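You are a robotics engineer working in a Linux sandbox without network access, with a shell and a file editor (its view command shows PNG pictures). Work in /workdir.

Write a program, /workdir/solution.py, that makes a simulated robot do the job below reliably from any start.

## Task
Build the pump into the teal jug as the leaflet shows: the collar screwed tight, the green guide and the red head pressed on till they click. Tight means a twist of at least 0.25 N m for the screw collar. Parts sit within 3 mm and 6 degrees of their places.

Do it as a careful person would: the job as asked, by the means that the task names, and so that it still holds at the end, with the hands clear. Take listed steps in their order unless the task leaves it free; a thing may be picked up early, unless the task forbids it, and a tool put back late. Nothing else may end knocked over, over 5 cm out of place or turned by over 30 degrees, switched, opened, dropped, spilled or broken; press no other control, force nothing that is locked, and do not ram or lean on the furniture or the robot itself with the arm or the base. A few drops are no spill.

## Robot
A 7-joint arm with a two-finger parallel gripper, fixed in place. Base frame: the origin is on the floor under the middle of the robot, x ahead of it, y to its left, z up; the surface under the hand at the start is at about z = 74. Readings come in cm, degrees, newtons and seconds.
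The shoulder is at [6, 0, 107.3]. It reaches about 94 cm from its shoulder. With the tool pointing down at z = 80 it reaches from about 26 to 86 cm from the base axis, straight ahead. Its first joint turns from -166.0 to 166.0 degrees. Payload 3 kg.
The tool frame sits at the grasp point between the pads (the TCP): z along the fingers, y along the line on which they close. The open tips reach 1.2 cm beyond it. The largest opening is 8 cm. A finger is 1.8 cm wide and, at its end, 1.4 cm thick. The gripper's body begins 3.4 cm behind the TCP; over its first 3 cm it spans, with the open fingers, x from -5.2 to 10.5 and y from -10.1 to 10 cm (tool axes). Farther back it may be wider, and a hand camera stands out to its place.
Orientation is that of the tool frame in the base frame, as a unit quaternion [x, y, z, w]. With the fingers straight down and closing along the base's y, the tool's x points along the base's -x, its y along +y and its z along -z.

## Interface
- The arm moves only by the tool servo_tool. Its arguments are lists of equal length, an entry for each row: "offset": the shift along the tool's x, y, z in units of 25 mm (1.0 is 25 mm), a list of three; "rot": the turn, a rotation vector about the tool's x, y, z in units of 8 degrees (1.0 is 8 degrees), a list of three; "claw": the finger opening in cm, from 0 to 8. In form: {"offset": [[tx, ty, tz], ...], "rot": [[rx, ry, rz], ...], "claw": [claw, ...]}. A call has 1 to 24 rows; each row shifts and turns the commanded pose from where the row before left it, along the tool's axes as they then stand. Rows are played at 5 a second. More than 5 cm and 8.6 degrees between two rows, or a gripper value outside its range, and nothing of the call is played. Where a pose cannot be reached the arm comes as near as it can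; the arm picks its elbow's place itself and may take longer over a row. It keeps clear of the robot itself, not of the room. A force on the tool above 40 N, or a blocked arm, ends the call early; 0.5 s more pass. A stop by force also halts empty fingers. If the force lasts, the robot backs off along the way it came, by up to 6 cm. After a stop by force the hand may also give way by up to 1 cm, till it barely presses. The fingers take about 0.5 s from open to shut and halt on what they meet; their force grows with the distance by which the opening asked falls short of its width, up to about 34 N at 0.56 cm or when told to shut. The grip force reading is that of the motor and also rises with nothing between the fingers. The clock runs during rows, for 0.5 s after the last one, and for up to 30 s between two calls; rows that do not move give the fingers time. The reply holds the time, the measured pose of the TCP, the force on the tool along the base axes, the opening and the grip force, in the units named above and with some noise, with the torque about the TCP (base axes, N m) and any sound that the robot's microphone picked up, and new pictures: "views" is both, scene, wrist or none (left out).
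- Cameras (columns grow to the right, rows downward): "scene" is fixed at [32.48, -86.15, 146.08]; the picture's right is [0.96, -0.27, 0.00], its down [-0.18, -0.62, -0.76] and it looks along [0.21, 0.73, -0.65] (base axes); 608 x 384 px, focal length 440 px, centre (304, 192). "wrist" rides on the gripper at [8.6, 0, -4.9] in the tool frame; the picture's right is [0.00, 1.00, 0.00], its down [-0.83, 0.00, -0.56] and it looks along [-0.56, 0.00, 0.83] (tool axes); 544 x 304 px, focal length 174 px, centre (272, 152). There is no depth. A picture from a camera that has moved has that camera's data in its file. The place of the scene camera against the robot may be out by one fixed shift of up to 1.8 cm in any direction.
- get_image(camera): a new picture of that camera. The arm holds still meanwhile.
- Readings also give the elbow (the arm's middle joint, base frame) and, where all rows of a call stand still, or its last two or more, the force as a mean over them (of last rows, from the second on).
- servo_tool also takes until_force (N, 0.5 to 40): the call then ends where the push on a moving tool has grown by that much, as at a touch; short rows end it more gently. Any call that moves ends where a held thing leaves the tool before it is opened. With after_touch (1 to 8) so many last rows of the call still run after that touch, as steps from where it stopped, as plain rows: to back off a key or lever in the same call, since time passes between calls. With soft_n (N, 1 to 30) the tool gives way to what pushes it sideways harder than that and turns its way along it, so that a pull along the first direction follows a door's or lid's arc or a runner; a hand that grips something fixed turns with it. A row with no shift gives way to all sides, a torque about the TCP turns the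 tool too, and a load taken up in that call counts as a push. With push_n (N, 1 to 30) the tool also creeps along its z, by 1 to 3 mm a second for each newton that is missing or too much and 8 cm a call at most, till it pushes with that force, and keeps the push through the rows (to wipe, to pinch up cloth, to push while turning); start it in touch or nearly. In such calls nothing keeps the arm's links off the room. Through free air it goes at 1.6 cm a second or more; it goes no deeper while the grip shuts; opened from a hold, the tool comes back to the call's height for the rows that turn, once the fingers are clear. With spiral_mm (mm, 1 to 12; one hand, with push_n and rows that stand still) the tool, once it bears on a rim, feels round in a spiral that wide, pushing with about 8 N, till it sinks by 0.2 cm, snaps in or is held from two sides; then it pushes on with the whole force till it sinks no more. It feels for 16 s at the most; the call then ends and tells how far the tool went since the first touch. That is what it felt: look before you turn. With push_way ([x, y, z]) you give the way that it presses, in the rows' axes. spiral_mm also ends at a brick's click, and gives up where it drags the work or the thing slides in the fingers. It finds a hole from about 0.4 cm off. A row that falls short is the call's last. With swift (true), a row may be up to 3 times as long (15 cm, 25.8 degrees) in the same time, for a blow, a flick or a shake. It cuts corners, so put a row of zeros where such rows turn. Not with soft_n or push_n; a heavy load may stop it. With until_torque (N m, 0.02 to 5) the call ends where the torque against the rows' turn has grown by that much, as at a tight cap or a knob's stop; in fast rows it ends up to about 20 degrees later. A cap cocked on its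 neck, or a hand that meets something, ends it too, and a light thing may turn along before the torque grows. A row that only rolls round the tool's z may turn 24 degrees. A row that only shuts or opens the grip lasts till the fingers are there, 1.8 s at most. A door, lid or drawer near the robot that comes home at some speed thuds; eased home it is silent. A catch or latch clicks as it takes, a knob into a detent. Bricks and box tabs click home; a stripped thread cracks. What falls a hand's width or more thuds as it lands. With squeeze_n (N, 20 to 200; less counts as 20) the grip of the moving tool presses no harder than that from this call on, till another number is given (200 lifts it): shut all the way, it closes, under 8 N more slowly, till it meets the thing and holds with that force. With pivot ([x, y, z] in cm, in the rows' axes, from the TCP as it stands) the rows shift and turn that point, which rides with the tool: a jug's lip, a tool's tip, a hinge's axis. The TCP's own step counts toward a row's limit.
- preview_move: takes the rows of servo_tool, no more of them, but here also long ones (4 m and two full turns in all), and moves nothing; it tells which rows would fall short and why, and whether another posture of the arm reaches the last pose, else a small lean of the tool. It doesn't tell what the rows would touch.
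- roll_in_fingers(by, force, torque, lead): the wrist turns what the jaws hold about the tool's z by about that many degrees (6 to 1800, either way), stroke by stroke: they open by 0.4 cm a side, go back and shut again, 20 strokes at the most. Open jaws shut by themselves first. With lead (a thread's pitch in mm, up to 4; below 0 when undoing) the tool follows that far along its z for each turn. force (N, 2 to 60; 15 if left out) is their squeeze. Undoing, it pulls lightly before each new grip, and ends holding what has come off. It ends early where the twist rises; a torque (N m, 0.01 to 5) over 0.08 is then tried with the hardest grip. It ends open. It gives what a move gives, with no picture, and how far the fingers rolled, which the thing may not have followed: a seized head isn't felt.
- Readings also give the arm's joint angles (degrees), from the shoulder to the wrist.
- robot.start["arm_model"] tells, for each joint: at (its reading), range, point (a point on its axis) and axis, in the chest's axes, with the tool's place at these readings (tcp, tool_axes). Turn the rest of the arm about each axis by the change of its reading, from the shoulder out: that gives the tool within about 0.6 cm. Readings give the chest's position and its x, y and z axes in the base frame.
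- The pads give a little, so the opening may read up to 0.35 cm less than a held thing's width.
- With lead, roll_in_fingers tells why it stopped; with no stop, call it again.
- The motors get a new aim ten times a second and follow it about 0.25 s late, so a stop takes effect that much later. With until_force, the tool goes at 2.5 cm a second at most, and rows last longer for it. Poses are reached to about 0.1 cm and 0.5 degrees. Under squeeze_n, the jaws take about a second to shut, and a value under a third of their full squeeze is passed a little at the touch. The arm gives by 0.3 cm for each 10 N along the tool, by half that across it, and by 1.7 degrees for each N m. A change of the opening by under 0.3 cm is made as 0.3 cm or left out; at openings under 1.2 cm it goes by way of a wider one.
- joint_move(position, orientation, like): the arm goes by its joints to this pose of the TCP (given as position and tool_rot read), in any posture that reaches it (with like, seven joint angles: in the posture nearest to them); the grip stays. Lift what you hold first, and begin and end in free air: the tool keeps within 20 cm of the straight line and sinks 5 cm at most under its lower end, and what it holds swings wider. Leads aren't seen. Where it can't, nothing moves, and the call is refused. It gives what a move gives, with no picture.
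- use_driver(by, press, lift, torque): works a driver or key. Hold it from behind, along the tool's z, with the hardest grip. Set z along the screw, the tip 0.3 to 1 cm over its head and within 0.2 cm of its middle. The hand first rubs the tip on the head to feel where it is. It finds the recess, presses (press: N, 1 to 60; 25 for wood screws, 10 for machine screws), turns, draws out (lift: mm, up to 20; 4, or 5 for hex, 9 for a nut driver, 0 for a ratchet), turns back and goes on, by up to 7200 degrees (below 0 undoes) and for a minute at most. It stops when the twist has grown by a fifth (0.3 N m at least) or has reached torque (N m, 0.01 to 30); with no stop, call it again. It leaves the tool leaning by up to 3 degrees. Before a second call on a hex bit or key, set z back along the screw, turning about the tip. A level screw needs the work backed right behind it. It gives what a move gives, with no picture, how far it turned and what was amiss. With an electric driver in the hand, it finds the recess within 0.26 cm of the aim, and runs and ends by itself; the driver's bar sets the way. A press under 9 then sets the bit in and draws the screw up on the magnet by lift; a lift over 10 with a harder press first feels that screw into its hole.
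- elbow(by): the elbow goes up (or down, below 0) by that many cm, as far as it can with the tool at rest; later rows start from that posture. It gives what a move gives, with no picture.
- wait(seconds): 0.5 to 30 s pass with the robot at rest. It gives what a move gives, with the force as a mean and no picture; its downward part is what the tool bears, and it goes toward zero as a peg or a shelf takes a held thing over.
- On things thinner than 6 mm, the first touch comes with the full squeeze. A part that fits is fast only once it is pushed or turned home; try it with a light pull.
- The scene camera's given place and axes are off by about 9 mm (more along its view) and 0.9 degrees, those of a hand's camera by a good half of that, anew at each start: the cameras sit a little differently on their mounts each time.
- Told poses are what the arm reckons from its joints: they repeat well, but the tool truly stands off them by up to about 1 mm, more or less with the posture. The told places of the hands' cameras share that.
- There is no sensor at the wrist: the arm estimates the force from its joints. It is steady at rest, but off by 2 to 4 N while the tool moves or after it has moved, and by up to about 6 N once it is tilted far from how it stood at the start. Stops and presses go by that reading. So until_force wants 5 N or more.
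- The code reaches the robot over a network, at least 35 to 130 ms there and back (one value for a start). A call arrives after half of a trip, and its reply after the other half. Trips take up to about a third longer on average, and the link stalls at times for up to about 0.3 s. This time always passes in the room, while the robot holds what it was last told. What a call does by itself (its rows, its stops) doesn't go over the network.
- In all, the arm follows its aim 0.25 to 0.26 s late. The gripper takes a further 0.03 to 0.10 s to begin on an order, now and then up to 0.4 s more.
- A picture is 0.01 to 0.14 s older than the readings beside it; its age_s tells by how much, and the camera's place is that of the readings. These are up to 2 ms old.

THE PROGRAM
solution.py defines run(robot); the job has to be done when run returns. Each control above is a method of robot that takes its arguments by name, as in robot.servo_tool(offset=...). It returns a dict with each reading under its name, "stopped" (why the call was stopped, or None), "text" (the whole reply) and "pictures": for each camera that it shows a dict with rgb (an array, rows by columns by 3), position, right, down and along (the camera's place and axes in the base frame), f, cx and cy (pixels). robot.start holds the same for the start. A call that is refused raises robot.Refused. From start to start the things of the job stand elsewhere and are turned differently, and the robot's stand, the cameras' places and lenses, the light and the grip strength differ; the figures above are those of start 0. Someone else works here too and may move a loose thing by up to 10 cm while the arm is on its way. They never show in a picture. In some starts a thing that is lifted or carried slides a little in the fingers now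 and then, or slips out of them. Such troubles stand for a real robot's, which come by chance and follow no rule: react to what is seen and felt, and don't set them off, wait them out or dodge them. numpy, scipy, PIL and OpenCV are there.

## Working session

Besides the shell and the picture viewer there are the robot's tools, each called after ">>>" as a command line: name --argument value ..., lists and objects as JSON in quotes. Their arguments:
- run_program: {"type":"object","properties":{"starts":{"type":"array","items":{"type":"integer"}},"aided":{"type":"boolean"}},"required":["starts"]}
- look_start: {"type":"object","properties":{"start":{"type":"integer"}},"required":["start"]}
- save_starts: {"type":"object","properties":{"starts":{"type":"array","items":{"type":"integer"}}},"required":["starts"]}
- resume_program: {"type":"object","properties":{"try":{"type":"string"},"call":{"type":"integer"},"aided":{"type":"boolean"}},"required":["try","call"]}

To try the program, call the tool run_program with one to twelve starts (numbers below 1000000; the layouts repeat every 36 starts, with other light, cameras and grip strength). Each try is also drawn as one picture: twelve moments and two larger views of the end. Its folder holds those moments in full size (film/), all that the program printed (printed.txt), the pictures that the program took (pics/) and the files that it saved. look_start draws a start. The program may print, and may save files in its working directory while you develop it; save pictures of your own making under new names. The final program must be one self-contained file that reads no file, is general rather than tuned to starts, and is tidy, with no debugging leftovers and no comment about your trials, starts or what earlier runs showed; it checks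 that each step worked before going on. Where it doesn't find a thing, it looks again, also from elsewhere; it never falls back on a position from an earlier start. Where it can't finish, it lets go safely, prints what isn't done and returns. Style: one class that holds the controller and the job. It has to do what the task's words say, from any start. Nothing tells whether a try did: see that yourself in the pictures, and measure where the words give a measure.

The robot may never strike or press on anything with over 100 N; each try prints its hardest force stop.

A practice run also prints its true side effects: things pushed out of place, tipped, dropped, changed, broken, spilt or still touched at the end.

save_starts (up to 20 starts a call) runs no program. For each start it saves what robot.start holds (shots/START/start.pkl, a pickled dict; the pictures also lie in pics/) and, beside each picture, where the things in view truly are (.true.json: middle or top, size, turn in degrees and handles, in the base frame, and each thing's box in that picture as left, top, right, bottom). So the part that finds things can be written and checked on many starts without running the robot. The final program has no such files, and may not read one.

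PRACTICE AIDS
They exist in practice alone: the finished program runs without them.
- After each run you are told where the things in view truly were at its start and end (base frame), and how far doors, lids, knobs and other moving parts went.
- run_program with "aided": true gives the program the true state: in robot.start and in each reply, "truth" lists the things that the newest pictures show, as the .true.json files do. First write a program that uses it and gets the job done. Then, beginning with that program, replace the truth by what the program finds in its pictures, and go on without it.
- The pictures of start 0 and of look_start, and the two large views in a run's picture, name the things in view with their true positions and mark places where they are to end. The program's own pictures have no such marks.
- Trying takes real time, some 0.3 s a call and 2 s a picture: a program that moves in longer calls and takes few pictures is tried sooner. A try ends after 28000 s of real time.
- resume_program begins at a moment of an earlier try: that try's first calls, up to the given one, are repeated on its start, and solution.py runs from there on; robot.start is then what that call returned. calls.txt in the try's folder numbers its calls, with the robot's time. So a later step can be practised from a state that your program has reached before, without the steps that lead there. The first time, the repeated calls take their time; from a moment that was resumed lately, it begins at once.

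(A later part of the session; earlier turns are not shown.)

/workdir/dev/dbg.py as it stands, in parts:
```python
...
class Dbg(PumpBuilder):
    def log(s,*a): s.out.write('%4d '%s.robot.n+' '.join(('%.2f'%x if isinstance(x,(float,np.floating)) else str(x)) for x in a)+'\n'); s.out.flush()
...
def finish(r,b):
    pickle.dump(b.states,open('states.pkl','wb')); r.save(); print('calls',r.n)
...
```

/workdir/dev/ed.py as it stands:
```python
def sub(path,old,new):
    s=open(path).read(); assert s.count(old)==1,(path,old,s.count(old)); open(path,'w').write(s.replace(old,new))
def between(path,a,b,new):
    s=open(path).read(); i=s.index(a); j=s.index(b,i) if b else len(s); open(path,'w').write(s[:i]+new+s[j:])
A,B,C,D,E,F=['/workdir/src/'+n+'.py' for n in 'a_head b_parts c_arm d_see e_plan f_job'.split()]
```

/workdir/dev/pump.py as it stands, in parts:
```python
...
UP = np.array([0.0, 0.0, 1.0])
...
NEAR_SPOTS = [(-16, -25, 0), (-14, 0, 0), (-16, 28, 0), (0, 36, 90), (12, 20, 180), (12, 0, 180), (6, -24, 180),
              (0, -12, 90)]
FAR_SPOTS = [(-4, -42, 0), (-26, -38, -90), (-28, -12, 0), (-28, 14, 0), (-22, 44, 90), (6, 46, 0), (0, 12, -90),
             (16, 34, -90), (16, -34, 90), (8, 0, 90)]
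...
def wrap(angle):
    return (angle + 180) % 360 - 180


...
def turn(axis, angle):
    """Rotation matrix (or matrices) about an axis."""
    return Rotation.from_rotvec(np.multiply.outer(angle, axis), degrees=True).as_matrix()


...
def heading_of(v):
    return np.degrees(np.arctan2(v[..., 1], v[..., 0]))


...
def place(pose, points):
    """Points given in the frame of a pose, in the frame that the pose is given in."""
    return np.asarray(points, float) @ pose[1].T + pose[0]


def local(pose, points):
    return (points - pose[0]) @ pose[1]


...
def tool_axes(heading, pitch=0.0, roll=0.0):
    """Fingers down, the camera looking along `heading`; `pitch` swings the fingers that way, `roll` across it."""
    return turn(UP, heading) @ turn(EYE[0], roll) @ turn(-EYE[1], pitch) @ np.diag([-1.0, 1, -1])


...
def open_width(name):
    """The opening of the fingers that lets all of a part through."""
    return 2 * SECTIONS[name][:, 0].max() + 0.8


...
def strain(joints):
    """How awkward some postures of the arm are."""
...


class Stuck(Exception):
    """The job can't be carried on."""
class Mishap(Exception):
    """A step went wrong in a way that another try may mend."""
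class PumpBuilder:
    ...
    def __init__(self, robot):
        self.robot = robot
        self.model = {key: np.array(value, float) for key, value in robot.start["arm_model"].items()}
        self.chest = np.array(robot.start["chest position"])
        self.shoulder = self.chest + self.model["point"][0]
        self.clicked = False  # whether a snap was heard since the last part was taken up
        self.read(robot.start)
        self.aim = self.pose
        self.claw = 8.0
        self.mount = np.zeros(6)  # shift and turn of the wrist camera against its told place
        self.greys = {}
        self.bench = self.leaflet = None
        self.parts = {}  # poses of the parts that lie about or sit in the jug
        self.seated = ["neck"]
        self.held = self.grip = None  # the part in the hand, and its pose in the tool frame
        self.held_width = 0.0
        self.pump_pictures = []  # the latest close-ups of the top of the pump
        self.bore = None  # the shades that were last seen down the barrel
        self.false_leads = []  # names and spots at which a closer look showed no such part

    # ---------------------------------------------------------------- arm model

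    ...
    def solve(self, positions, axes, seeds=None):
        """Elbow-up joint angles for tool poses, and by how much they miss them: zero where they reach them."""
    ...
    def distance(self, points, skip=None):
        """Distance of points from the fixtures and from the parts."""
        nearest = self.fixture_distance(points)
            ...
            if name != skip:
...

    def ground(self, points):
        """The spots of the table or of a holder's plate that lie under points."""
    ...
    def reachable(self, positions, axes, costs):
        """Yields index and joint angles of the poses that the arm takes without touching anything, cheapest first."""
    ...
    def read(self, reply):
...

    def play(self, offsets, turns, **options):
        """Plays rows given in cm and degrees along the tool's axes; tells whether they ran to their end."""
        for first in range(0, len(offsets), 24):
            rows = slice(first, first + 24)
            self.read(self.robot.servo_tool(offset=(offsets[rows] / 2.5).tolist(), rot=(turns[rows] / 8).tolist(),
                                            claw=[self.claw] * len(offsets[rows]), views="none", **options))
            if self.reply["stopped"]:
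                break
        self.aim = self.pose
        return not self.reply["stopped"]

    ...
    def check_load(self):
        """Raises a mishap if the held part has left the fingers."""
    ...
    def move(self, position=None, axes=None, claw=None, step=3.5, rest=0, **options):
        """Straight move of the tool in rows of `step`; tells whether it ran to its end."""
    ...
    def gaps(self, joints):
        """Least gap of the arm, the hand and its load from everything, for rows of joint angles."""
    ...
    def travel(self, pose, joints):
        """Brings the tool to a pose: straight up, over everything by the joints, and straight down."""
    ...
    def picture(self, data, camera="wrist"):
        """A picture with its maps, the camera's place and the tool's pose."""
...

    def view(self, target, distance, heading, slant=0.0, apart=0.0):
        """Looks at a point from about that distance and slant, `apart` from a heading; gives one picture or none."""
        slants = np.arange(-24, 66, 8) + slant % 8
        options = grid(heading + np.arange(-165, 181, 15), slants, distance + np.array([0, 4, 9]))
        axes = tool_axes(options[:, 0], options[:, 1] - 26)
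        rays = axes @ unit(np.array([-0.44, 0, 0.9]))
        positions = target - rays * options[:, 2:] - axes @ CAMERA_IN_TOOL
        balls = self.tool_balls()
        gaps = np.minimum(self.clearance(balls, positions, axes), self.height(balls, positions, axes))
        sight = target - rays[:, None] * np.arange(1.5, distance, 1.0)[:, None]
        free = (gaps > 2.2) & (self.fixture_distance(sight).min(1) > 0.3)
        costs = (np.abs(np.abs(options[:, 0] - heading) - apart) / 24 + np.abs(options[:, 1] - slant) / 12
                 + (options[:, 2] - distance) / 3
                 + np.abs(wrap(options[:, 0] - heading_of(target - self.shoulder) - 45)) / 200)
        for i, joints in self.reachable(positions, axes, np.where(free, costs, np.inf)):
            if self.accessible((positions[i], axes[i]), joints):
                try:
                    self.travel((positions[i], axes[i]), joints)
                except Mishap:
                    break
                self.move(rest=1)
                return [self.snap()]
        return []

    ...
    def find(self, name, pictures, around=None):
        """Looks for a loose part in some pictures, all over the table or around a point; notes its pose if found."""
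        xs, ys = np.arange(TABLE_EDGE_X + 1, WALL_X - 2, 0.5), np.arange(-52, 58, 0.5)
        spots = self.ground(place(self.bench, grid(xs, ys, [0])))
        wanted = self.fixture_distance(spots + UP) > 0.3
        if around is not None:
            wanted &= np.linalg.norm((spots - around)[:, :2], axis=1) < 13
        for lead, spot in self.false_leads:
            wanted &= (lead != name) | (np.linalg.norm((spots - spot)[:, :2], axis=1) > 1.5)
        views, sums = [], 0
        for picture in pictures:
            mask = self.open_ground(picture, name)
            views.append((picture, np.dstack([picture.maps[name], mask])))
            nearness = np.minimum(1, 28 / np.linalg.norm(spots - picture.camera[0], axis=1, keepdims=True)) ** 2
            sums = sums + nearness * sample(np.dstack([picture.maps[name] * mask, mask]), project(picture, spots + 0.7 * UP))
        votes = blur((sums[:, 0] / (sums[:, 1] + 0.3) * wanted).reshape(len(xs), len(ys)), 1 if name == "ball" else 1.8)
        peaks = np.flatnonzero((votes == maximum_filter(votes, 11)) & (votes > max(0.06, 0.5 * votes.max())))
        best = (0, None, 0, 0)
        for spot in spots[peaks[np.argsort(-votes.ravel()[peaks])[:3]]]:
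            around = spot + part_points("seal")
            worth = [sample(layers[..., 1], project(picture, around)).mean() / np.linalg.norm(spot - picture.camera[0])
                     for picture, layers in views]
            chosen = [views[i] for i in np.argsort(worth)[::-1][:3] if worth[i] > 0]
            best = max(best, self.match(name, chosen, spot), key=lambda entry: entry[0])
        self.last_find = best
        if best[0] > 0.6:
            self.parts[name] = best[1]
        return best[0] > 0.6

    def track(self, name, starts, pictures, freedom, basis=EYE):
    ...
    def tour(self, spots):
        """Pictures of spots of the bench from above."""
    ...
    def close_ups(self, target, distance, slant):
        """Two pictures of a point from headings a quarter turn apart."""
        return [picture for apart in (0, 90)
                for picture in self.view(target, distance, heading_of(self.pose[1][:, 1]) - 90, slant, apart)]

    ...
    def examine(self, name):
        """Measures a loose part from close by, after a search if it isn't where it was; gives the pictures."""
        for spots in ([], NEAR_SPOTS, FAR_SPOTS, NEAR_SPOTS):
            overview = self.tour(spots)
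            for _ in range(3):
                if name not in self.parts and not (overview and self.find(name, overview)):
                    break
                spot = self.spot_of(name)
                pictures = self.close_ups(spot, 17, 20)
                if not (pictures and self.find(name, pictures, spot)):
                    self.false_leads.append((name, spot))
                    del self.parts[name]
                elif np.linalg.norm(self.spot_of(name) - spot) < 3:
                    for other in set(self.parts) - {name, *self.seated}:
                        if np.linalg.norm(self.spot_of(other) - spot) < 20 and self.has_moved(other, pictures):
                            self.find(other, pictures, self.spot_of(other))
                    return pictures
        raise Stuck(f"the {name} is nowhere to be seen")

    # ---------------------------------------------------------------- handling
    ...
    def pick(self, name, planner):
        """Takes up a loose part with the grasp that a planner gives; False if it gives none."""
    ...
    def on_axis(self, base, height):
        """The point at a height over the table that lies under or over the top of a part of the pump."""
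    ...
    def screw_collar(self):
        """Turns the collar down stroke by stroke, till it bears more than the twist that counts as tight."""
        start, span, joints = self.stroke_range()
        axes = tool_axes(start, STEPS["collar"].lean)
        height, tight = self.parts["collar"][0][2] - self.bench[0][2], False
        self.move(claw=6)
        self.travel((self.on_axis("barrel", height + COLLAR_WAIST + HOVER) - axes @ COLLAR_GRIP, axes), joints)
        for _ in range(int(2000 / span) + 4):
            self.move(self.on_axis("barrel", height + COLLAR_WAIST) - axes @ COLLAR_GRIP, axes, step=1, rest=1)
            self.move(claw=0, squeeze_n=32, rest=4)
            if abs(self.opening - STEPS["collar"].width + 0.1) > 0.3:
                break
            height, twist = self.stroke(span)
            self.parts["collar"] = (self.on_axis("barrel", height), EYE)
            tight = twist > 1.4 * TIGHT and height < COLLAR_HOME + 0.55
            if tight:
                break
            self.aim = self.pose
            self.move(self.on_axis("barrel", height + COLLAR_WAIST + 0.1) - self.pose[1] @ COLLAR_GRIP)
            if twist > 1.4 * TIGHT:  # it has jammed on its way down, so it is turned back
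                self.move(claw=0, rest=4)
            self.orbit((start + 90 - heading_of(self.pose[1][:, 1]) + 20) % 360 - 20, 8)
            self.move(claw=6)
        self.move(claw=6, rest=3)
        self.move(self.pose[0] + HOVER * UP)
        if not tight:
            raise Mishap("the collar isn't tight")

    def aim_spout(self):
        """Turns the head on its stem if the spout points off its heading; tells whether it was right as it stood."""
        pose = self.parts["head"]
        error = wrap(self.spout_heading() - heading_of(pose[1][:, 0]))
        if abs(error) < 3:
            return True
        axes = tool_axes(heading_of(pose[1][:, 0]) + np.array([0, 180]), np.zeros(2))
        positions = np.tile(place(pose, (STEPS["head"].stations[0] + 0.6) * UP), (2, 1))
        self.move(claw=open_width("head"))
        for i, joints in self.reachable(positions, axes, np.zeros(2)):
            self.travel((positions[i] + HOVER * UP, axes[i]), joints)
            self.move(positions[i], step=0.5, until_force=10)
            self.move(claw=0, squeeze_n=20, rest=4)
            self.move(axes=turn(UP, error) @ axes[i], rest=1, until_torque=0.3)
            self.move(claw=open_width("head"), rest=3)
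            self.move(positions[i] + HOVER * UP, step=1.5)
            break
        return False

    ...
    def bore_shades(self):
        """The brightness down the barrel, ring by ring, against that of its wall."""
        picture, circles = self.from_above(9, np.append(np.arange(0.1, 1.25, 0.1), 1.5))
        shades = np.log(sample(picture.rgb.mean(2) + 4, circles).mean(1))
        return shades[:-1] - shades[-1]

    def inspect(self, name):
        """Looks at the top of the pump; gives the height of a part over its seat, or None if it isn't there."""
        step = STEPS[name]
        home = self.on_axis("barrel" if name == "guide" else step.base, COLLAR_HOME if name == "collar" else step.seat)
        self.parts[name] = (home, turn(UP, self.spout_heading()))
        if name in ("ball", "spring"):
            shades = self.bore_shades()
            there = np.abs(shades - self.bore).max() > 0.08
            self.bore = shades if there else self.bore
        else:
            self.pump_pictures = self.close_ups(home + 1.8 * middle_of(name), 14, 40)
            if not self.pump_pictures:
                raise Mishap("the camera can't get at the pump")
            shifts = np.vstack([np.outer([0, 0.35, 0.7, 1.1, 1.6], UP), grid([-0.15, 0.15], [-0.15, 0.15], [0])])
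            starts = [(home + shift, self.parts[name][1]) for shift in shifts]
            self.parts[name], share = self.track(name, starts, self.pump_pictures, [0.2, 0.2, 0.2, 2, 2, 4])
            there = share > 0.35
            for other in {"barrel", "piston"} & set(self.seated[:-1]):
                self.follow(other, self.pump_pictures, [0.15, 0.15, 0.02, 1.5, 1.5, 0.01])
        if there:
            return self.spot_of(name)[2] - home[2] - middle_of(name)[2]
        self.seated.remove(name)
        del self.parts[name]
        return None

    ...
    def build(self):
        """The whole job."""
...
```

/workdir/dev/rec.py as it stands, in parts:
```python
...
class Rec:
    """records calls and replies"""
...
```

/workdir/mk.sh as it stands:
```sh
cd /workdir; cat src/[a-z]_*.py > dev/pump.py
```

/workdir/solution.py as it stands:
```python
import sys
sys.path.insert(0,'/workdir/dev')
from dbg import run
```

View /workdir/dev/m.png

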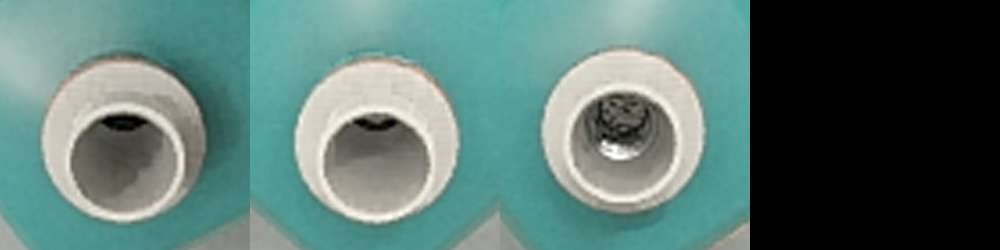

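```bash
cd /workdir/dev; python - <<'EOF'
from ed import *
sub(D,'''    def view(self, target, distance, heading, slant=0.0, apart=0.0):
        """Looks at a point from about that distance and slant, `apart` from a heading; gives one picture or none."""
        slants = np.arange(-24, 66, 8) + slant % 8
''','''    def view(self, target, distance, slant, heading=None, apart=0.0):
        """Looks at a point from about that distance and slant, `apart` from a heading; gives one picture or none."""
        weight, heading = (1 / 600, self.heading()) if heading is None else (1 / 24, heading)
        slants = np.arange(-24, 66, 8) + slant % 8
''')
sub(D,'''        costs = (np.abs(np.abs(options[:, 0] - heading) - apart) / 24 + np.abs(options[:, 1] - slant) / 12
                 + (options[:, 2] - distance) / 3
                 + np.abs(wrap(options[:, 0] - heading_of(target - self.shoulder) - 45)) / 200)
''','''        costs = (np.abs(options[:, 1] - slant) / 24 / 24 ** 0 * 2 * (1 + 4 * (weight < 0.01))
''')
between(D,'        costs = (np.abs(options[:, 1] - slant) / 24','        for i, joints in self.reachable(positions, axes, np.where(free','''        costs = (np.abs(np.abs(options[:, 0] - heading) - apart) / 24 * (slant != 0)
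                 + np.abs(options[:, 1] - slant) / (12 if slant else 2) + (options[:, 2] - distance) / 3
                 + np.abs(wrap(options[:, 0] - heading_of(target - self.shoulder) - 45)) / 200)
''')
between(D,'    def view(','        slants = ','''    def view(self, target, distance, heading, slant, apart=0.0):
        """Looks at a point from about that distance and slant, `apart` from a heading; gives one picture or none.

        A look straight down is taken from whatever heading allows it.
        """
''')
sub(C,'''    def play(''','''    def heading(self):
        """The way in which the camera's side of the hand faces."""
        return heading_of(self.pose[1][:, 1]) - 90

    def play(''')
s=open(F).read().replace('heading_of(self.pose[1][:, 1]) - 90','self.heading()').replace('start + 90 - heading_of(self.pose[1][:, 1]) + 20','start - self.heading() + 20'); open(F,'w').write(s)
sub(F,'13, self.heading()):','13, self.heading(), 0):')
sub(F,'''        """The brightness down the barrel, ring by ring, against that of its wall."""
''','''        """The brightness down the barrel, ring by ring, against that of its rim; None if the floor can't be seen."""
''')
sub(F,'''        return shades[:-1] - shades[-1]
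''','''        aside = np.linalg.norm((picture.camera[0] - self.on_axis("barrel", 0))[:2])
        return shades[:-1] - shades[-1] if aside < 1.2 else None
''')
sub(F,'there = np.abs(shades - self.bore).max() > 0.08','there = shades is None or self.bore is None or np.abs(shades - self.bore).max() > 0.3')
sub(F,'if abs(error) < 3:','if abs(error) < 2.5:')
sub(F,'''        for spots in ([], NEAR_SPOTS, FAR_SPOTS, NEAR_SPOTS):
            overview = self.tour(spots)
''','''        overview = []
        for spots in ([], NEAR_SPOTS, FAR_SPOTS):
            overview += self.tour(spots)
''')
sub(F,'''        raise Stuck(f"the {name} is nowhere to be seen")
''','''        self.false_leads = []
        raise Mishap(f"the {name} is nowhere to be seen")
''')
sub(D,'''        if best[0] > 0.6:
            self.parts[name] = best[1]
        return best[0] > 0.6
''','''        found = best[2] > 0.27 and best[2] + best[3] > 0.7
        if found:
            self.parts[name] = best[1]
        return found
''')
EOF
sh ../mk.sh; cd /workdir/dev; grep -n "self.view(" pump.py; cat > drop.py <<'E'
"""practice only: lets each part fall once, to try the recovery"""
from dbg import *
class Drop(Dbg):
    def install(s,name):
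        if name not in s.dropped:
            s.dropped.add(name)
            if s.pick(name,s.direct_grasp) or s.pick(name,s.any_grasp):
                rng=s.rng
                for _ in range(40):
                    at=place(s.bench,[rng.uniform(-18,-8),rng.uniform(-22,22),rng.uniform(9,17)]); ax=tool_axes(heading_of(at-s.shoulder)+rng.uniform(-60,120),rng.uniform(-50,30))
                    j,m=s.solve(at[None],ax[None])
                    if m[0]==0 and s.gaps(j)[0]>2.5 and s.distance(s.ground(at)+UP)>3 and strain(j)[0]<1: break
                s.travel((at,ax),j[0]); s.log('TESTDROP',name,local(s.bench,at))
                s.move(claw=open_width(name),rest=4); s.move(claw=0,rest=4); s.check_load()
        return super().install(name)
    def seating(s,name,grip):
        r=super().seating(name,grip)
        return (turn(UP,8)@r[0],r[1]) if r and name=='head' else r
    def state(s): return {k:v for k,v in super().state().items() if k!='rng'}
def run(robot):
    r=Rec(robot); b=Drop(r); b.out=open('trace.txt','w'); b.states=[]; b.dropped=set(); b.rng=np.random.default_rng(int(abs(robot.start['position'][0]*1000+robot.start['position'][1]*77)))
    try: b.build()
    except Exception: print(traceback.format_exc()[-700:])
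    finish(r,b)
E
python -c "import drop"; sed -i 's/from dbg import run/from drop import run/' ../solution.py
```

```text
1117:                for picture in self.view(place(self.bench, [x, y, 0]), 25, ahead + heading, 5)]
1122:                for picture in self.view(target, distance, self.heading(), slant, apart)]
1134:            overview = self.view(place(self.bench, [-5, 8, 12]), 24, heading_of(self.bench[1][:, 0]), 20)
1150:        self.pump_pictures = self.view(neck, 13, guess[2] + 180, 5) + self.close_ups(neck, 13, 50)
1458:        for picture in self.view(self.on_axis("barrel", STEPS["ball"].mouth), 13, self.heading(), 0):
```

>>> run_program --starts '[3,5,7,9,16,19,21,26,28,33]' --aided true

```text
start 3: the program ran to its end; ended at 1197 s after 765 calls; force stops 1, the hardest at 40 N; side effects: none; picture: runs/034_start3/film.png
truly, at the start (base frame, cm): neck seal middle [58.2, 31.1, 74.7], turned 8.0 degrees; pump barrel middle [42.1, 10.7, 75.3], turned 93.0 degrees; valve ball middle [55.2, -2.1, 75.2], turned -123.0 degrees; pump spring middle [55.1, 22.7, 76.0], turned -77.0 degrees; pump piston middle [58.7, 36.2, 77.5], turned -4.0 degrees; dose ring middle [65.4, -22.0, 74.6], turned -39.0 degrees; screw collar middle [74.6, -5.2, 75.0], turned -54.0 degrees; stem guide middle [45.2, -13.3, 74.8], turned 22.0 degrees; pump head middle [70.3, -29.0, 75.2], turned 40.0 degrees
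truly, at the end (base frame, cm): pump barrel middle [61.9, 5.0, 82.8], turned 140.0 degrees; dose ring middle [61.9, 5.0, 91.0], turned 5.0 degrees; screw collar middle [61.8, 5.0, 87.4], turned 14.0 degrees; stem guide middle [61.9, 5.0, 89.5], turned -104.0 degrees; pump head middle [62.0, 2.9, 93.7], turned -87.0 degrees; teal quart jug middle [61.8, 5.0, 81.0], turned -95.0 degrees; pump leaflet middle [91.2, 9.7, 87.3], turned -87.0 degrees
the seal slipped out of the fingers; trying again
the barrel slipped out of the fingers; trying again
the ball slipped out of the fingers; trying again
the spring slipped out of the fingers; trying again
the piston slipped out of the fingers; trying again
  REFUSED joint_move it found no way there; nothing moved
the collar slipped out of the fingers; trying again
the guide slipped out of the fingers; trying again
the ring slipped out of the fingers; trying again
the head slipped out of the fingers; trying again
the pump is built
real 1518 s
calls 765

start 5: the program ran to its end; ended at 1134 s after 719 calls; force stops 0; side effects: none; picture: runs/034_start5/film.png
truly, at the start (base frame, cm): neck seal middle [73.5, 13.3, 74.7], turned 12.0 degrees; pump barrel middle [81.4, 6.6, 75.3], turned 3.0 degrees; pump spring middle [71.9, -23.7, 76.0], turned -172.0 degrees; pump piston middle [66.9, 11.6, 77.5], turned -121.0 degrees; dose ring middle [49.0, -20.5, 74.6], turned -47.0 degrees; screw collar middle [62.9, -45.7, 75.0], turned 80.0 degrees; stem guide middle [54.7, -41.1, 74.8], turned -106.0 degrees; pump head middle [67.3, -57.6, 75.2], turned 69.0 degrees
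truly, at the end (base frame, cm): neck seal middle [62.0, -25.1, 86.9], turned -57.0 degrees; pump barrel middle [49.0, -40.9, 75.3], turned 93.0 degrees; valve ball middle [24.1, -23.7, 74.6], turned -137.0 degrees; pump spring middle [71.9, -23.7, 76.0], turned -172.0 degrees; pump piston middle [66.9, 11.6, 77.5], turned -121.0 degrees; dose ring middle [49.0, -20.5, 74.6], turned -47.0 degrees; screw collar middle [62.9, -45.7, 75.0], turned 80.0 degrees; stem guide middle [54.7, -41.1, 74.8], turned -106.0 degrees; pump head middle [67.3, -57.6, 75.2], turned 69.0 degrees; teal quart jug middle [61.9, -25.1, 81.0], turned -90.0 degrees; pump leaflet middle [90.9, -31.0, 87.3], turned -101.0 degrees
the seal slipped out of the fingers; trying again
there is no free way for the arm; trying again
the barrel slipped out of the fingers; trying again
  REFUSED joint_move it found no way there; nothing moved
the barrel slipped out of the fingers; trying again
the ball is nowhere to be seen; trying again
the ball is nowhere to be seen; trying again
the ball is nowhere to be seen; trying again
the ball is nowhere to be seen; trying again
the ball is nowhere to be seen; trying again
the ball is nowhere to be seen; trying again
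the ball is nowhere to be seen; trying again
the tries are used up; not done: ball, spring, piston, collar, guide, ring, head
real 1023 s
calls 719

start 7: the program ran to its end; ended at 1378 s after 919 calls; force stops 0; side effects: none; picture: runs/034_start7/film.png
truly, at the start (base frame, cm): neck seal middle [63.2, 55.9, 74.7], turned -55.0 degrees; pump barrel middle [42.6, 42.1, 75.3], turned 35.0 degrees; valve ball middle [58.3, 35.6, 74.6], turned -122.0 degrees; pump spring middle [37.8, 59.8, 76.0], turned -162.0 degrees; pump piston middle [34.3, 55.0, 77.5], turned -10.0 degrees; dose ring middle [57.1, 62.8, 74.6], turned -21.0 degrees; screw collar middle [67.8, 22.9, 75.0], turned 151.0 degrees; stem guide middle [63.3, 39.7, 74.8], turned -141.0 degrees; pump head middle [49.4, 31.2, 75.2], turned 127.0 degrees
truly, at the end (base frame, cm): pump barrel middle [54.3, 47.2, 82.8], turned -169.0 degrees; dose ring middle [54.3, 47.2, 91.0], turned -114.0 degrees; screw collar middle [54.3, 47.2, 87.4], turned 173.0 degrees; stem guide middle [54.3, 47.2, 89.5], turned -178.0 degrees; pump head middle [55.6, 45.7, 93.7], turned -51.0 degrees; teal quart jug middle [54.3, 47.2, 81.0], turned -50.0 degrees; pump leaflet middle [78.8, 65.9, 87.3], turned -38.0 degrees
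the seal slipped out of the fingers; trying again
the seal can't go in as it is held; trying again
the barrel slipped out of the fingers; trying again
  REFUSED joint_move it found no way there; nothing moved
the ball slipped out of the fingers; trying again
the spring slipped out of the fingers; trying again
the piston slipped out of the fingers; trying again
the collar slipped out of the fingers; trying again
the guide slipped out of the fingers; trying again
the ring slipped out of the fingers; trying again
the head slipped out of the fingers; trying again
there is no free way for the arm; trying again
the spout pointed off its heading; trying again
the pump is built
real 1749 s
calls 919

start 9: the program ran to its end; ended at 1439 s after 954 calls; force stops 0; side effects: none; picture: runs/034_start9/film.png
truly, at the start (base frame, cm): neck seal middle [73.4, -6.4, 74.7], turned 32.0 degrees; pump barrel middle [70.9, 11.7, 75.5], turned 141.0 degrees; valve ball middle [46.1, 7.5, 74.6], turned -170.0 degrees; pump spring middle [78.5, 35.1, 76.0], turned -149.0 degrees; pump piston middle [59.6, 33.8, 77.5], turned -113.0 degrees; dose ring middle [65.7, -15.6, 74.6], turned -68.0 degrees; screw collar middle [72.0, -19.8, 75.0], turned 158.0 degrees; stem guide middle [57.6, -15.5, 74.8], turned 15.0 degrees; pump head middle [51.5, 2.7, 75.2], turned 62.0 degrees; teal quart jug middle [61.8, 0.0, 81.0], turned -90.0 degrees
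truly, at the end (base frame, cm): pump barrel middle [61.9, 0.0, 82.8], turned -29.0 degrees; dose ring middle [61.9, 0.0, 91.0], turned -51.0 degrees; screw collar middle [61.8, 0.0, 87.4], turned -166.0 degrees; stem guide middle [61.9, 0.0, 89.5], turned -7.0 degrees; pump head middle [61.7, -2.0, 93.7], turned -95.0 degrees; teal quart jug middle [61.8, 0.0, 81.0], turned -95.0 degrees; pump leaflet middle [93.1, 5.6, 87.3], turned -78.0 degrees
the seal slipped out of the fingers; trying again
the barrel slipped out of the fingers; trying again
the barrel slipped out of the fingers; trying again
the barrel slipped out of the fingers; trying again
the ball slipped out of the fingers; trying again
the spring slipped out of the fingers; trying again
the spring slipped out of the fingers; trying again
the piston slipped out of the fingers; trying again
the collar slipped out of the fingers; trying again
the guide slipped out of the fingers; trying again
the ring slipped out of the fingers; trying again
the head slipped out of the fingers; trying again
  REFUSED joint_move it found no way there; nothing moved
the spout pointed off its heading; trying again
the pump is built
real 1750 s
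calls 954

start 16: the program ran to its end; ended at 2122 s after 1418 calls; force stops 1, the hardest at 40 N; side effects: none; picture: runs/034_start16/film.png
truly, at the start (base frame, cm): neck seal middle [55.0, 46.3, 74.7], turned -157.0 degrees; pump barrel middle [40.0, 67.9, 75.5], turned 162.0 degrees; valve ball middle [39.3, 38.7, 74.6], turned -10.0 degrees; pump spring middle [29.6, 60.8, 76.0], turned 73.0 degrees; pump piston middle [21.8, 69.2, 77.5], turned -88.0 degrees; dose ring middle [43.8, 32.6, 74.6], turned -179.0 degrees; screw collar middle [50.3, 23.5, 75.0], turned 137.0 degrees; stem guide middle [57.7, 52.8, 74.8], turned 120.0 degrees; pump head middle [68.1, 42.4, 75.2], turned 83.0 degrees
truly, at the end (base frame, cm): pump barrel middle [40.2, 54.4, 82.8], turned 20.0 degrees; pump piston middle [40.2, 54.4, 90.1], turned -69.0 degrees; dose ring middle [43.8, 32.6, 74.6], turned -179.0 degrees; screw collar middle [40.2, 54.3, 87.4], turned -81.0 degrees; stem guide middle [32.4, 53.7, 75.4], turned -137.0 degrees; pump head middle [68.1, 42.4, 75.2], turned 83.0 degrees; teal quart jug middle [40.2, 54.3, 81.0], turned -50.0 degrees; pump leaflet middle [55.2, 81.6, 87.3], turned -46.0 degrees
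the seal slipped out of the fingers; trying again
the fingers don't get hold of the seal; trying again
the fingers don't get hold of the seal; trying again
the fingers don't get hold of the seal; trying again
the fingers don't get hold of the seal; trying again
the barrel slipped out of the fingers; trying again
the ball slipped out of the fingers; trying again
the spring slipped out of the fingers; trying again
the piston slipped out of the fingers; trying again
the collar slipped out of the fingers; trying again
the guide slipped out of the fingers; trying again
the fingers don't get hold of the guide; trying again
the fingers don't get hold of the guide; trying again
the fingers don't get hold of the guide; trying again
the fingers don't get hold of the guide; trying again
the fingers don't get hold of the guide; trying again
the fingers don't get hold of the guide; trying again
the tries are used up; not done: guide, ring, head
real 2094 s
calls 1418

start 19: the program ran to its end; ended at 1088 s after 688 calls; force stops 0; side effects: none; picture: runs/034_start19/film.png
truly, at the start (base frame, cm): neck seal middle [53.5, 10.9, 74.7], turned 168.0 degrees; pump barrel middle [45.2, 26.2, 75.3], turned -89.0 degrees; valve ball middle [76.5, 33.0, 74.6], turned 83.0 degrees; pump spring middle [57.3, 34.3, 76.0], turned 50.0 degrees; pump piston middle [59.9, 12.8, 77.5], turned 104.0 degrees; dose ring middle [77.1, -6.2, 74.6], turned -10.0 degrees; screw collar middle [49.7, -17.7, 75.0], turned -163.0 degrees; stem guide middle [51.3, -7.2, 74.8], turned -158.0 degrees; pump head middle [69.1, -12.2, 75.2], turned 105.0 degrees; teal quart jug middle [66.8, 0.0, 81.0], turned -90.0 degrees
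truly, at the end (base frame, cm): pump barrel middle [66.9, 0.0, 82.8], turned -74.0 degrees; dose ring middle [66.9, 0.0, 91.0], turned -68.0 degrees; screw collar middle [66.8, 0.0, 87.4], turned 62.0 degrees; stem guide middle [66.9, 0.0, 89.5], turned 52.0 degrees; pump head middle [66.7, -2.1, 93.7], turned -95.0 degrees; teal quart jug middle [66.8, 0.0, 81.0], turned -95.0 degrees; pump leaflet middle [91.5, 2.6, 87.3], turned -85.0 degrees
the seal slipped out of the fingers; trying again
the seal slipped out of the fingers; trying again
the barrel slipped out of the fingers; trying again
the ball slipped out of the fingers; trying again
the spring slipped out of the fingers; trying again
the piston slipped out of the fingers; trying again
the collar slipped out of the fingers; trying again
the guide slipped out of the fingers; trying again
the ring slipped out of the fingers; trying again
the head slipped out of the fingers; trying again
the spout pointed off its heading; trying again
the pump is built
real 1433 s
calls 688

start 21: the program ran to its end; ended at 1156 s after 778 calls; force stops 0; side effects: none; picture: runs/034_start21/film.png
truly, at the start (base frame, cm): neck seal middle [54.6, 52.2, 74.7], turned -117.0 degrees; pump barrel middle [53.6, 34.9, 75.3], turned -84.0 degrees; pump spring middle [78.3, 10.5, 76.0], turned -57.0 degrees; pump piston middle [81.1, 37.1, 77.5], turned -22.0 degrees; dose ring middle [76.4, 3.3, 74.6], turned 155.0 degrees; screw collar middle [50.9, 9.7, 75.0], turned 138.0 degrees; stem guide middle [57.5, -5.1, 74.8], turned 136.0 degrees; pump head middle [78.3, -6.0, 75.2], turned -159.0 degrees
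truly, at the end (base frame, cm): pump barrel middle [66.9, 15.0, 82.8], turned 43.0 degrees; dose ring middle [66.9, 15.0, 91.0], turned 92.0 degrees; screw collar middle [66.8, 15.0, 87.4], turned -52.0 degrees; stem guide middle [66.9, 15.0, 89.5], turned -78.0 degrees; pump head middle [66.8, 12.9, 93.7], turned -93.0 degrees; teal quart jug middle [66.8, 15.0, 81.0], turned -95.0 degrees; pump leaflet middle [96.4, 22.0, 87.3], turned -88.0 degrees
the seal slipped out of the fingers; trying again
the barrel slipped out of the fingers; trying again
the ball slipped out of the fingers; trying again
the spring slipped out of the fingers; trying again
  REFUSED joint_move it found no way there; nothing moved
the piston slipped out of the fingers; trying again
  REFUSED joint_move it found no way there; nothing moved
the collar slipped out of the fingers; trying again
the guide slipped out of the fingers; trying again
the ring slipped out of the fingers; trying again
the head slipped out of the fingers; trying again
the spout pointed off its heading; trying again
the pump is built
real 1397 s
calls 778

start 26: the program ran to its end; ended at 309 s after 187 calls; force stops 1, the hardest at 40 N; side effects: none; picture: runs/034_start26/film.png
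truly, at the start (base frame, cm): neck seal middle [58.4, 1.6, 74.7], turned 12.0 degrees; pump barrel middle [57.8, 57.0, 75.3], turned -8.0 degrees; pump spring middle [51.4, 32.6, 76.0], turned 180.0 degrees; pump piston middle [75.3, 35.7, 77.5], turned -150.0 degrees; dose ring middle [50.1, 7.3, 74.6], turned 138.0 degrees; screw collar middle [44.8, -5.0, 75.0], turned -41.0 degrees; stem guide middle [65.2, -6.6, 74.8], turned -95.0 degrees; pump head middle [46.6, 22.3, 75.2], turned -88.0 degrees; teal quart jug middle [61.8, 15.0, 81.0], turned -90.0 degrees
truly, at the end (base frame, cm): neck seal middle [61.9, 15.0, 87.0], turned -71.0 degrees; pump barrel middle [43.6, 14.3, 75.3], turned -110.0 degrees; valve ball middle [62.1, 25.2, 74.6], turned 57.0 degrees; pump spring middle [51.4, 32.6, 76.0], turned 180.0 degrees; pump piston middle [75.3, 35.7, 77.5], turned -150.0 degrees; dose ring middle [50.1, 7.3, 74.6], turned 138.0 degrees; screw collar middle [44.8, -5.0, 75.0], turned -41.0 degrees; stem guide middle [65.2, -6.6, 74.8], turned -95.0 degrees; pump head middle [46.6, 22.3, 75.2], turned -88.0 degrees; teal quart jug middle [61.8, 15.0, 81.0], turned -90.0 degrees
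the seal slipped out of the fingers; trying again
the barrel slipped out of the fingers; trying again
there is no free way for the arm; trying again
there is no free way for the arm; trying again
there is no free way for the arm; trying again
there is no free way for the arm; trying again
there is no free way for the arm; trying again
there is no free way for the arm; trying again
the tries are used up; not done: barrel, ball, spring, piston, collar, guide, ring, head
there is no free way for the arm; trying again
there is no free way for the arm; trying again
there is no free way for the arm; trying again
there is no free way for the arm; trying again
there is no free way for the arm; trying again
there is no free way for the arm; trying again
there is no free way for the arm; trying again
real 405 s
calls 187

start 28: the program ran to its end; ended at 1815 s after 1166 calls; force stops 0; side effects: none; picture: runs/034_start28/film.png
truly, at the start (base frame, cm): neck seal middle [24.3, 50.5, 74.7], turned -16.0 degrees; pump barrel middle [24.3, 61.5, 75.3], turned 166.0 degrees; pump spring middle [9.8, 77.8, 76.0], turned 65.0 degrees; pump piston middle [36.4, 64.6, 77.5], turned -77.0 degrees; dose ring middle [68.8, 40.7, 74.6], turned -41.0 degrees; screw collar middle [56.3, 52.6, 75.0], turned 147.0 degrees; stem guide middle [49.2, 38.6, 74.8], turned 91.0 degrees; pump head middle [26.9, 34.3, 75.2], turned -63.0 degrees
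truly, at the end (base frame, cm): pump barrel middle [40.2, 54.3, 82.8], turned -24.0 degrees; pump piston middle [40.2, 54.3, 90.1], turned -48.0 degrees; dose ring middle [40.2, 54.3, 91.0], turned 47.0 degrees; screw collar middle [40.2, 54.3, 87.4], turned -111.0 degrees; stem guide middle [40.2, 54.3, 89.5], turned -157.0 degrees; pump head middle [34.7, 49.3, 76.4], turned -12.0 degrees; teal quart jug middle [40.2, 54.3, 81.0], turned -50.0 degrees; pump leaflet middle [63.6, 70.1, 87.3], turned -51.0 degrees
the seal slipped out of the fingers; trying again
the barrel slipped out of the fingers; trying again
the ball slipped out of the fingers; trying again
the spring slipped out of the fingers; trying again
the piston slipped out of the fingers; trying again
the collar slipped out of the fingers; trying again
the guide slipped out of the fingers; trying again
the ring slipped out of the fingers; trying again
the head slipped out of the fingers; trying again
the fingers don't get hold of the head; trying again
the fingers don't get hold of the head; trying again
the fingers don't get hold of the head; trying again
the fingers don't get hold of the head; trying again
the fingers don't get hold of the head; trying again
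the fingers don't get hold of the head; trying again
the tries are used up; not done: head
real 1931 s
calls 1166

start 33: the program ran to its end; ended at 1441 s after 997 calls; force stops 0; side effects: none; picture: runs/034_start33/film.png
truly, at the start (base frame, cm): neck seal middle [70.7, 17.1, 74.7], turned -84.0 degrees; pump barrel middle [54.7, 9.0, 75.3], turned -23.0 degrees; pump spring middle [62.2, -2.2, 76.0], turned 107.0 degrees; pump piston middle [53.3, -13.7, 77.5], turned 115.0 degrees; dose ring middle [71.2, -11.4, 74.6], turned -117.0 degrees; screw collar middle [57.8, -20.3, 75.0], turned 64.0 degrees; stem guide middle [71.4, -37.7, 74.8], turned -72.0 degrees; pump head middle [74.1, -51.0, 75.2], turned -163.0 degrees
truly, at the end (base frame, cm): pump barrel middle [71.9, -25.0, 82.8], turned 84.0 degrees; dose ring middle [71.9, -25.0, 91.0], turned -141.0 degrees; screw collar middle [71.8, -25.0, 87.4], turned 155.0 degrees; stem guide middle [71.9, -25.0, 89.5], turned -105.0 degrees; pump head middle [71.7, -27.1, 93.7], turned -96.0 degrees; teal quart jug middle [71.8, -25.0, 81.0], turned -95.0 degrees; pump leaflet middle [99.0, -27.0, 87.3], turned -80.0 degrees
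the seal slipped out of the fingers; trying again
the barrel slipped out of the fingers; trying again
the ball slipped out of the fingers; trying again
the spring slipped out of the fingers; trying again
the piston slipped out of the fingers; trying again
the piston slipped out of the fingers; trying again
the collar slipped out of the fingers; trying again
the guide slipped out of the fingers; trying again
the ring slipped out of the fingers; trying again
the head slipped out of the fingers; trying again
the spout pointed off its heading; trying again
the pump is built
real 1946 s
calls 997
```

```bash
cd /workdir; cat > dev/t.sh <<'E'
# t.sh RUN from to [grep -v pattern]
f=$(ls -d /workdir/runs/$1* | head -1)/trace.txt
awk -v a=${2:-0} -v b=${3:-99999} '$1>=a && $1<=b' $f | grep -v "${4:-has_moved\|locate\|follow\|fit pick\|-> None (\|calibrate}" | sed 's/the force on the tool changed.*got/FORCE/; s/; the commanded pose is now the measured one//; s/ ([0-9.]*s)$//; s/np.float64//g; s/array//g; s/  */ /g; s/\(\.[0-9][0-9]\)[0-9]*/\1/g' | cut -c1-175
E
sh dev/t.sh 034_start5 100 260; echo ======; sh dev/t.sh 034_start26 100 190
```

```text
 113 find seal 8 True 1.33=0.84+0.83 (([-22.36, 29.77, 0.75]), 'err [-0.07 -0.02 0.03] tilt 0.0/0')
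 120 find seal 2 True 1.38=0.89+0.85 (([-22.33, 29.8 , 0.75]), 'err [-0.04 0.01 0.03] tilt 0.0/0')
 120 direct_grasp seal -> op 5.0 st 1.4 h 30 tilt 15 j [ 13. 17. -4. 156. -11. 22. -10.]
 127 fit measure_grip seal 1 share 0.68 d [-0.01 0.03 0.01] [-0.02 -0.02 0.01] err [-0.04 0.01 -0.06] tilt 0.1/0
 128 pick seal -> (True, 3.62)
 135 let_go -> [-11.2 38.96 0.06]
 141 find seal 2 True 1.31=0.87+0.79 (([-11. , 39.02, 0.75]), 'err [-0.05 -0.02 0.03] tilt 0.0/0')
 141 direct_grasp seal -> op 5.0 st 1.4 h 50 tilt 0 j [ 17. 26. -0. 141. -0. 13. -33.]
 148 fit measure_grip seal 1 share 0.68 d [-0.02 0.04 0. ] [-0.01 -0. -0. ] err [-0.11 0.01 -0.06] tilt 0.1/0
 149 pick seal -> (True, 3.64)
 154 fit measure_grip seal 1 share 0.72 d [ 0.02 -0. -0.01] [-0.02 0.2 -0. ] err [-0.03 0.03 -0.01] tilt 0.2/0
 161 let_go -> [-0.03 -0.01 13.02]
 164 | stopped in row 15: FORCE z 15.30 F [ 0.8 -0.9 0.2]
 166 push 30 -> [ 0.07 -0. 14.86]
 173 fit inspect seal 2 share 0.71 d [ 0.12 -0.02 -0.02] [ 1.05 0.19 -0.02] err [-0.05 0.12 -0.08] tilt 1.1/0
 173 inspect seal -> -0.02
 179 find barrel 2 True 1.38=0.85+0.88 (([19.72, 31.58, 1.29]), 'err [-0.1 0.11 -0.03] tilt 83.8/84')
 179 direct_grasp barrel -> op 3.8 st 9.9 h -270 tilt 40 j [ 20. 80. -10. 37. -29. 78. -63.]
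 186 fit measure_grip barrel 1 share 0.86 d [0.03 0.03 0.02] [-0. -0.01 0.21] err [-0.05 0.15 -0.02] tilt 83.6/84
 187 pick barrel -> (True, 2.41)
 188 | heard: thud | stopped in row 5: the held thing left the tool z 21.00 F [ 1. 0.8 -0.3]
 195 find barrel 2 False 0.00=0.00+0.00 
 219 find barrel 8 True 1.31=0.76+0.86 (([20.24, 52.85, 1.35]), 'err [-0.09 -0.12 0.03] tilt 83.8/84')
 225 find barrel 2 True 1.25=0.72+0.81 (([20.23, 52.9 , 1.27]), 'err [-0.1 -0.07 -0.05] tilt 83.0/84')
 225 direct_grasp barrel -> op 3.8 st 9.9 h -89 tilt 45 j [ 3. 74. 15. 53. 38. 56. 73.]
 233 fit measure_grip barrel 1 share 0.81 d [-0.03 0.01 0.01] [-0. -0.02 -0.04] err [-0.07 -0.03 -0.06] tilt 83.1/84
 234 pick barrel -> (True, 2.47)
 237 | heard: thud | stopped: the held thing left the tool z 26.25 F [ 1. -5.1 0.8]
 244 find barrel 2 True 1.30=0.71+0.87 (([23.24, 53.65, 1.34]), 'err [ 0.01 -0.11 0.02] tilt 84.3/84')
 250 find barrel 2 True 1.30=0.70+0.87 (([23.25, 53.67, 1.34]), 'err [ 0.02 -0.09 0.02] tilt 84.0/84')
 250 pick barrel -> (False, 0.0)
 256 find barrel 2 True 1.28=0.69+0.86 (([23.23, 53.68, 1.35]), 'err [ 0. -0.08 0.04] tilt 84.2/84')
 256 any_grasp barrel -> ('op 3.8 st 9.9 h -246 tilt 15 j [ 20. 82. -4. 33. -5. 52. -90.]', (([ 0.7 , 0.26, -8.64, -12.46, 9.88, -0.02, 0.57, -0.01, 1.25]), (0.73)))
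======
 105 find seal 2 True 1.35=0.87+0.83 (([ -8.14, -35.11, 0.75]), 'err [-0.07 0.08 0.05] tilt 0.0/0')
 105 direct_grasp seal -> op 5.0 st 1.4 h 10 tilt 0 j [-23. 30. 0. 131. 0. 18. -33.]
 112 fit measure_grip seal 1 share 0.73 d [0. 0.01 0.01] [ 0.01 -0.06 -0.03] err [-0.07 0.06 -0.05] tilt 0.1/0
 113 pick seal -> (True, 3.58)
 118 fit measure_grip seal 1 share 0.77 d [ 0.01 -0.01 -0.02] [ 0. -0.02 0. ] err [-0.03 0.03 -0.07] tilt 0.1/0
 126 let_go -> [ 0.05 0.04 12.88]
 129 | stopped in row 15: FORCE z 15.52 F [-0.4 -0.9 0.5]
 130 | stopped in row 3: the force on the tool passed its limit at 40 N (the readings are from after the stop) z 14.94 F [-1.9 -1. 0.7]
 131 push 30 -> [ 0.02 -0.06 14.94]
 138 fit inspect seal 2 share 0.73 d [ 0.11 0.02 -0.01] [ 0.14 -0.82 0.01] err [-0.01 0.03 -0.06] tilt 0.8/0
 138 inspect seal -> -0.01
 144 find barrel 2 True 1.34=0.73+0.90 (([-3.95, 41.93, 1.32]), 'err [-0.08 -0.07 0.02] tilt 84.1/84')
 144 direct_grasp barrel -> op 3.8 st 9.9 h 82 tilt 20 j [ 38. 54. 9. 89. 14. 22. -52.]
 151 fit measure_grip barrel 1 share 0.86 d [-0.03 0. -0. ] [-0. 0.03 -0.03] err [-0.06 -0.1 0.01] tilt 83.5/84
 152 pick barrel -> (True, 2.46)
 155 TESTDROP barrel [-13.46 -2.55 14.05]
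 166 find barrel 2 True 1.39=0.77+0.93 (([-18.38, -0.78, 1.31]), 'err [-0.1 -0.01 0.01] tilt 84.1/84')
 172 find barrel 2 True 1.40=0.79+0.92 (([-18.36, -0.78, 1.28]), 'err [-0.07 -0.01 -0.01] tilt 83.9/84')
 172 direct_grasp barrel -> op 3.8 st 9.9 h -20 tilt 0 j [ 40. 19. -9. 156. 30. 6. 22.]
 180 fit measure_grip barrel 1 share 0.79 d [0.05 0. 0. ] [ 0. 0.04 -0.18] err [-0.02 -0.01 -0.01] tilt 83.3/84
 181 pick barrel -> (True, 2.44)
 182 | stopped in row 10: FORCE z 2.28 F [-0.7 0.2 0.1]
 186 let_go -> [-12.17 -3.07 0.47]
```

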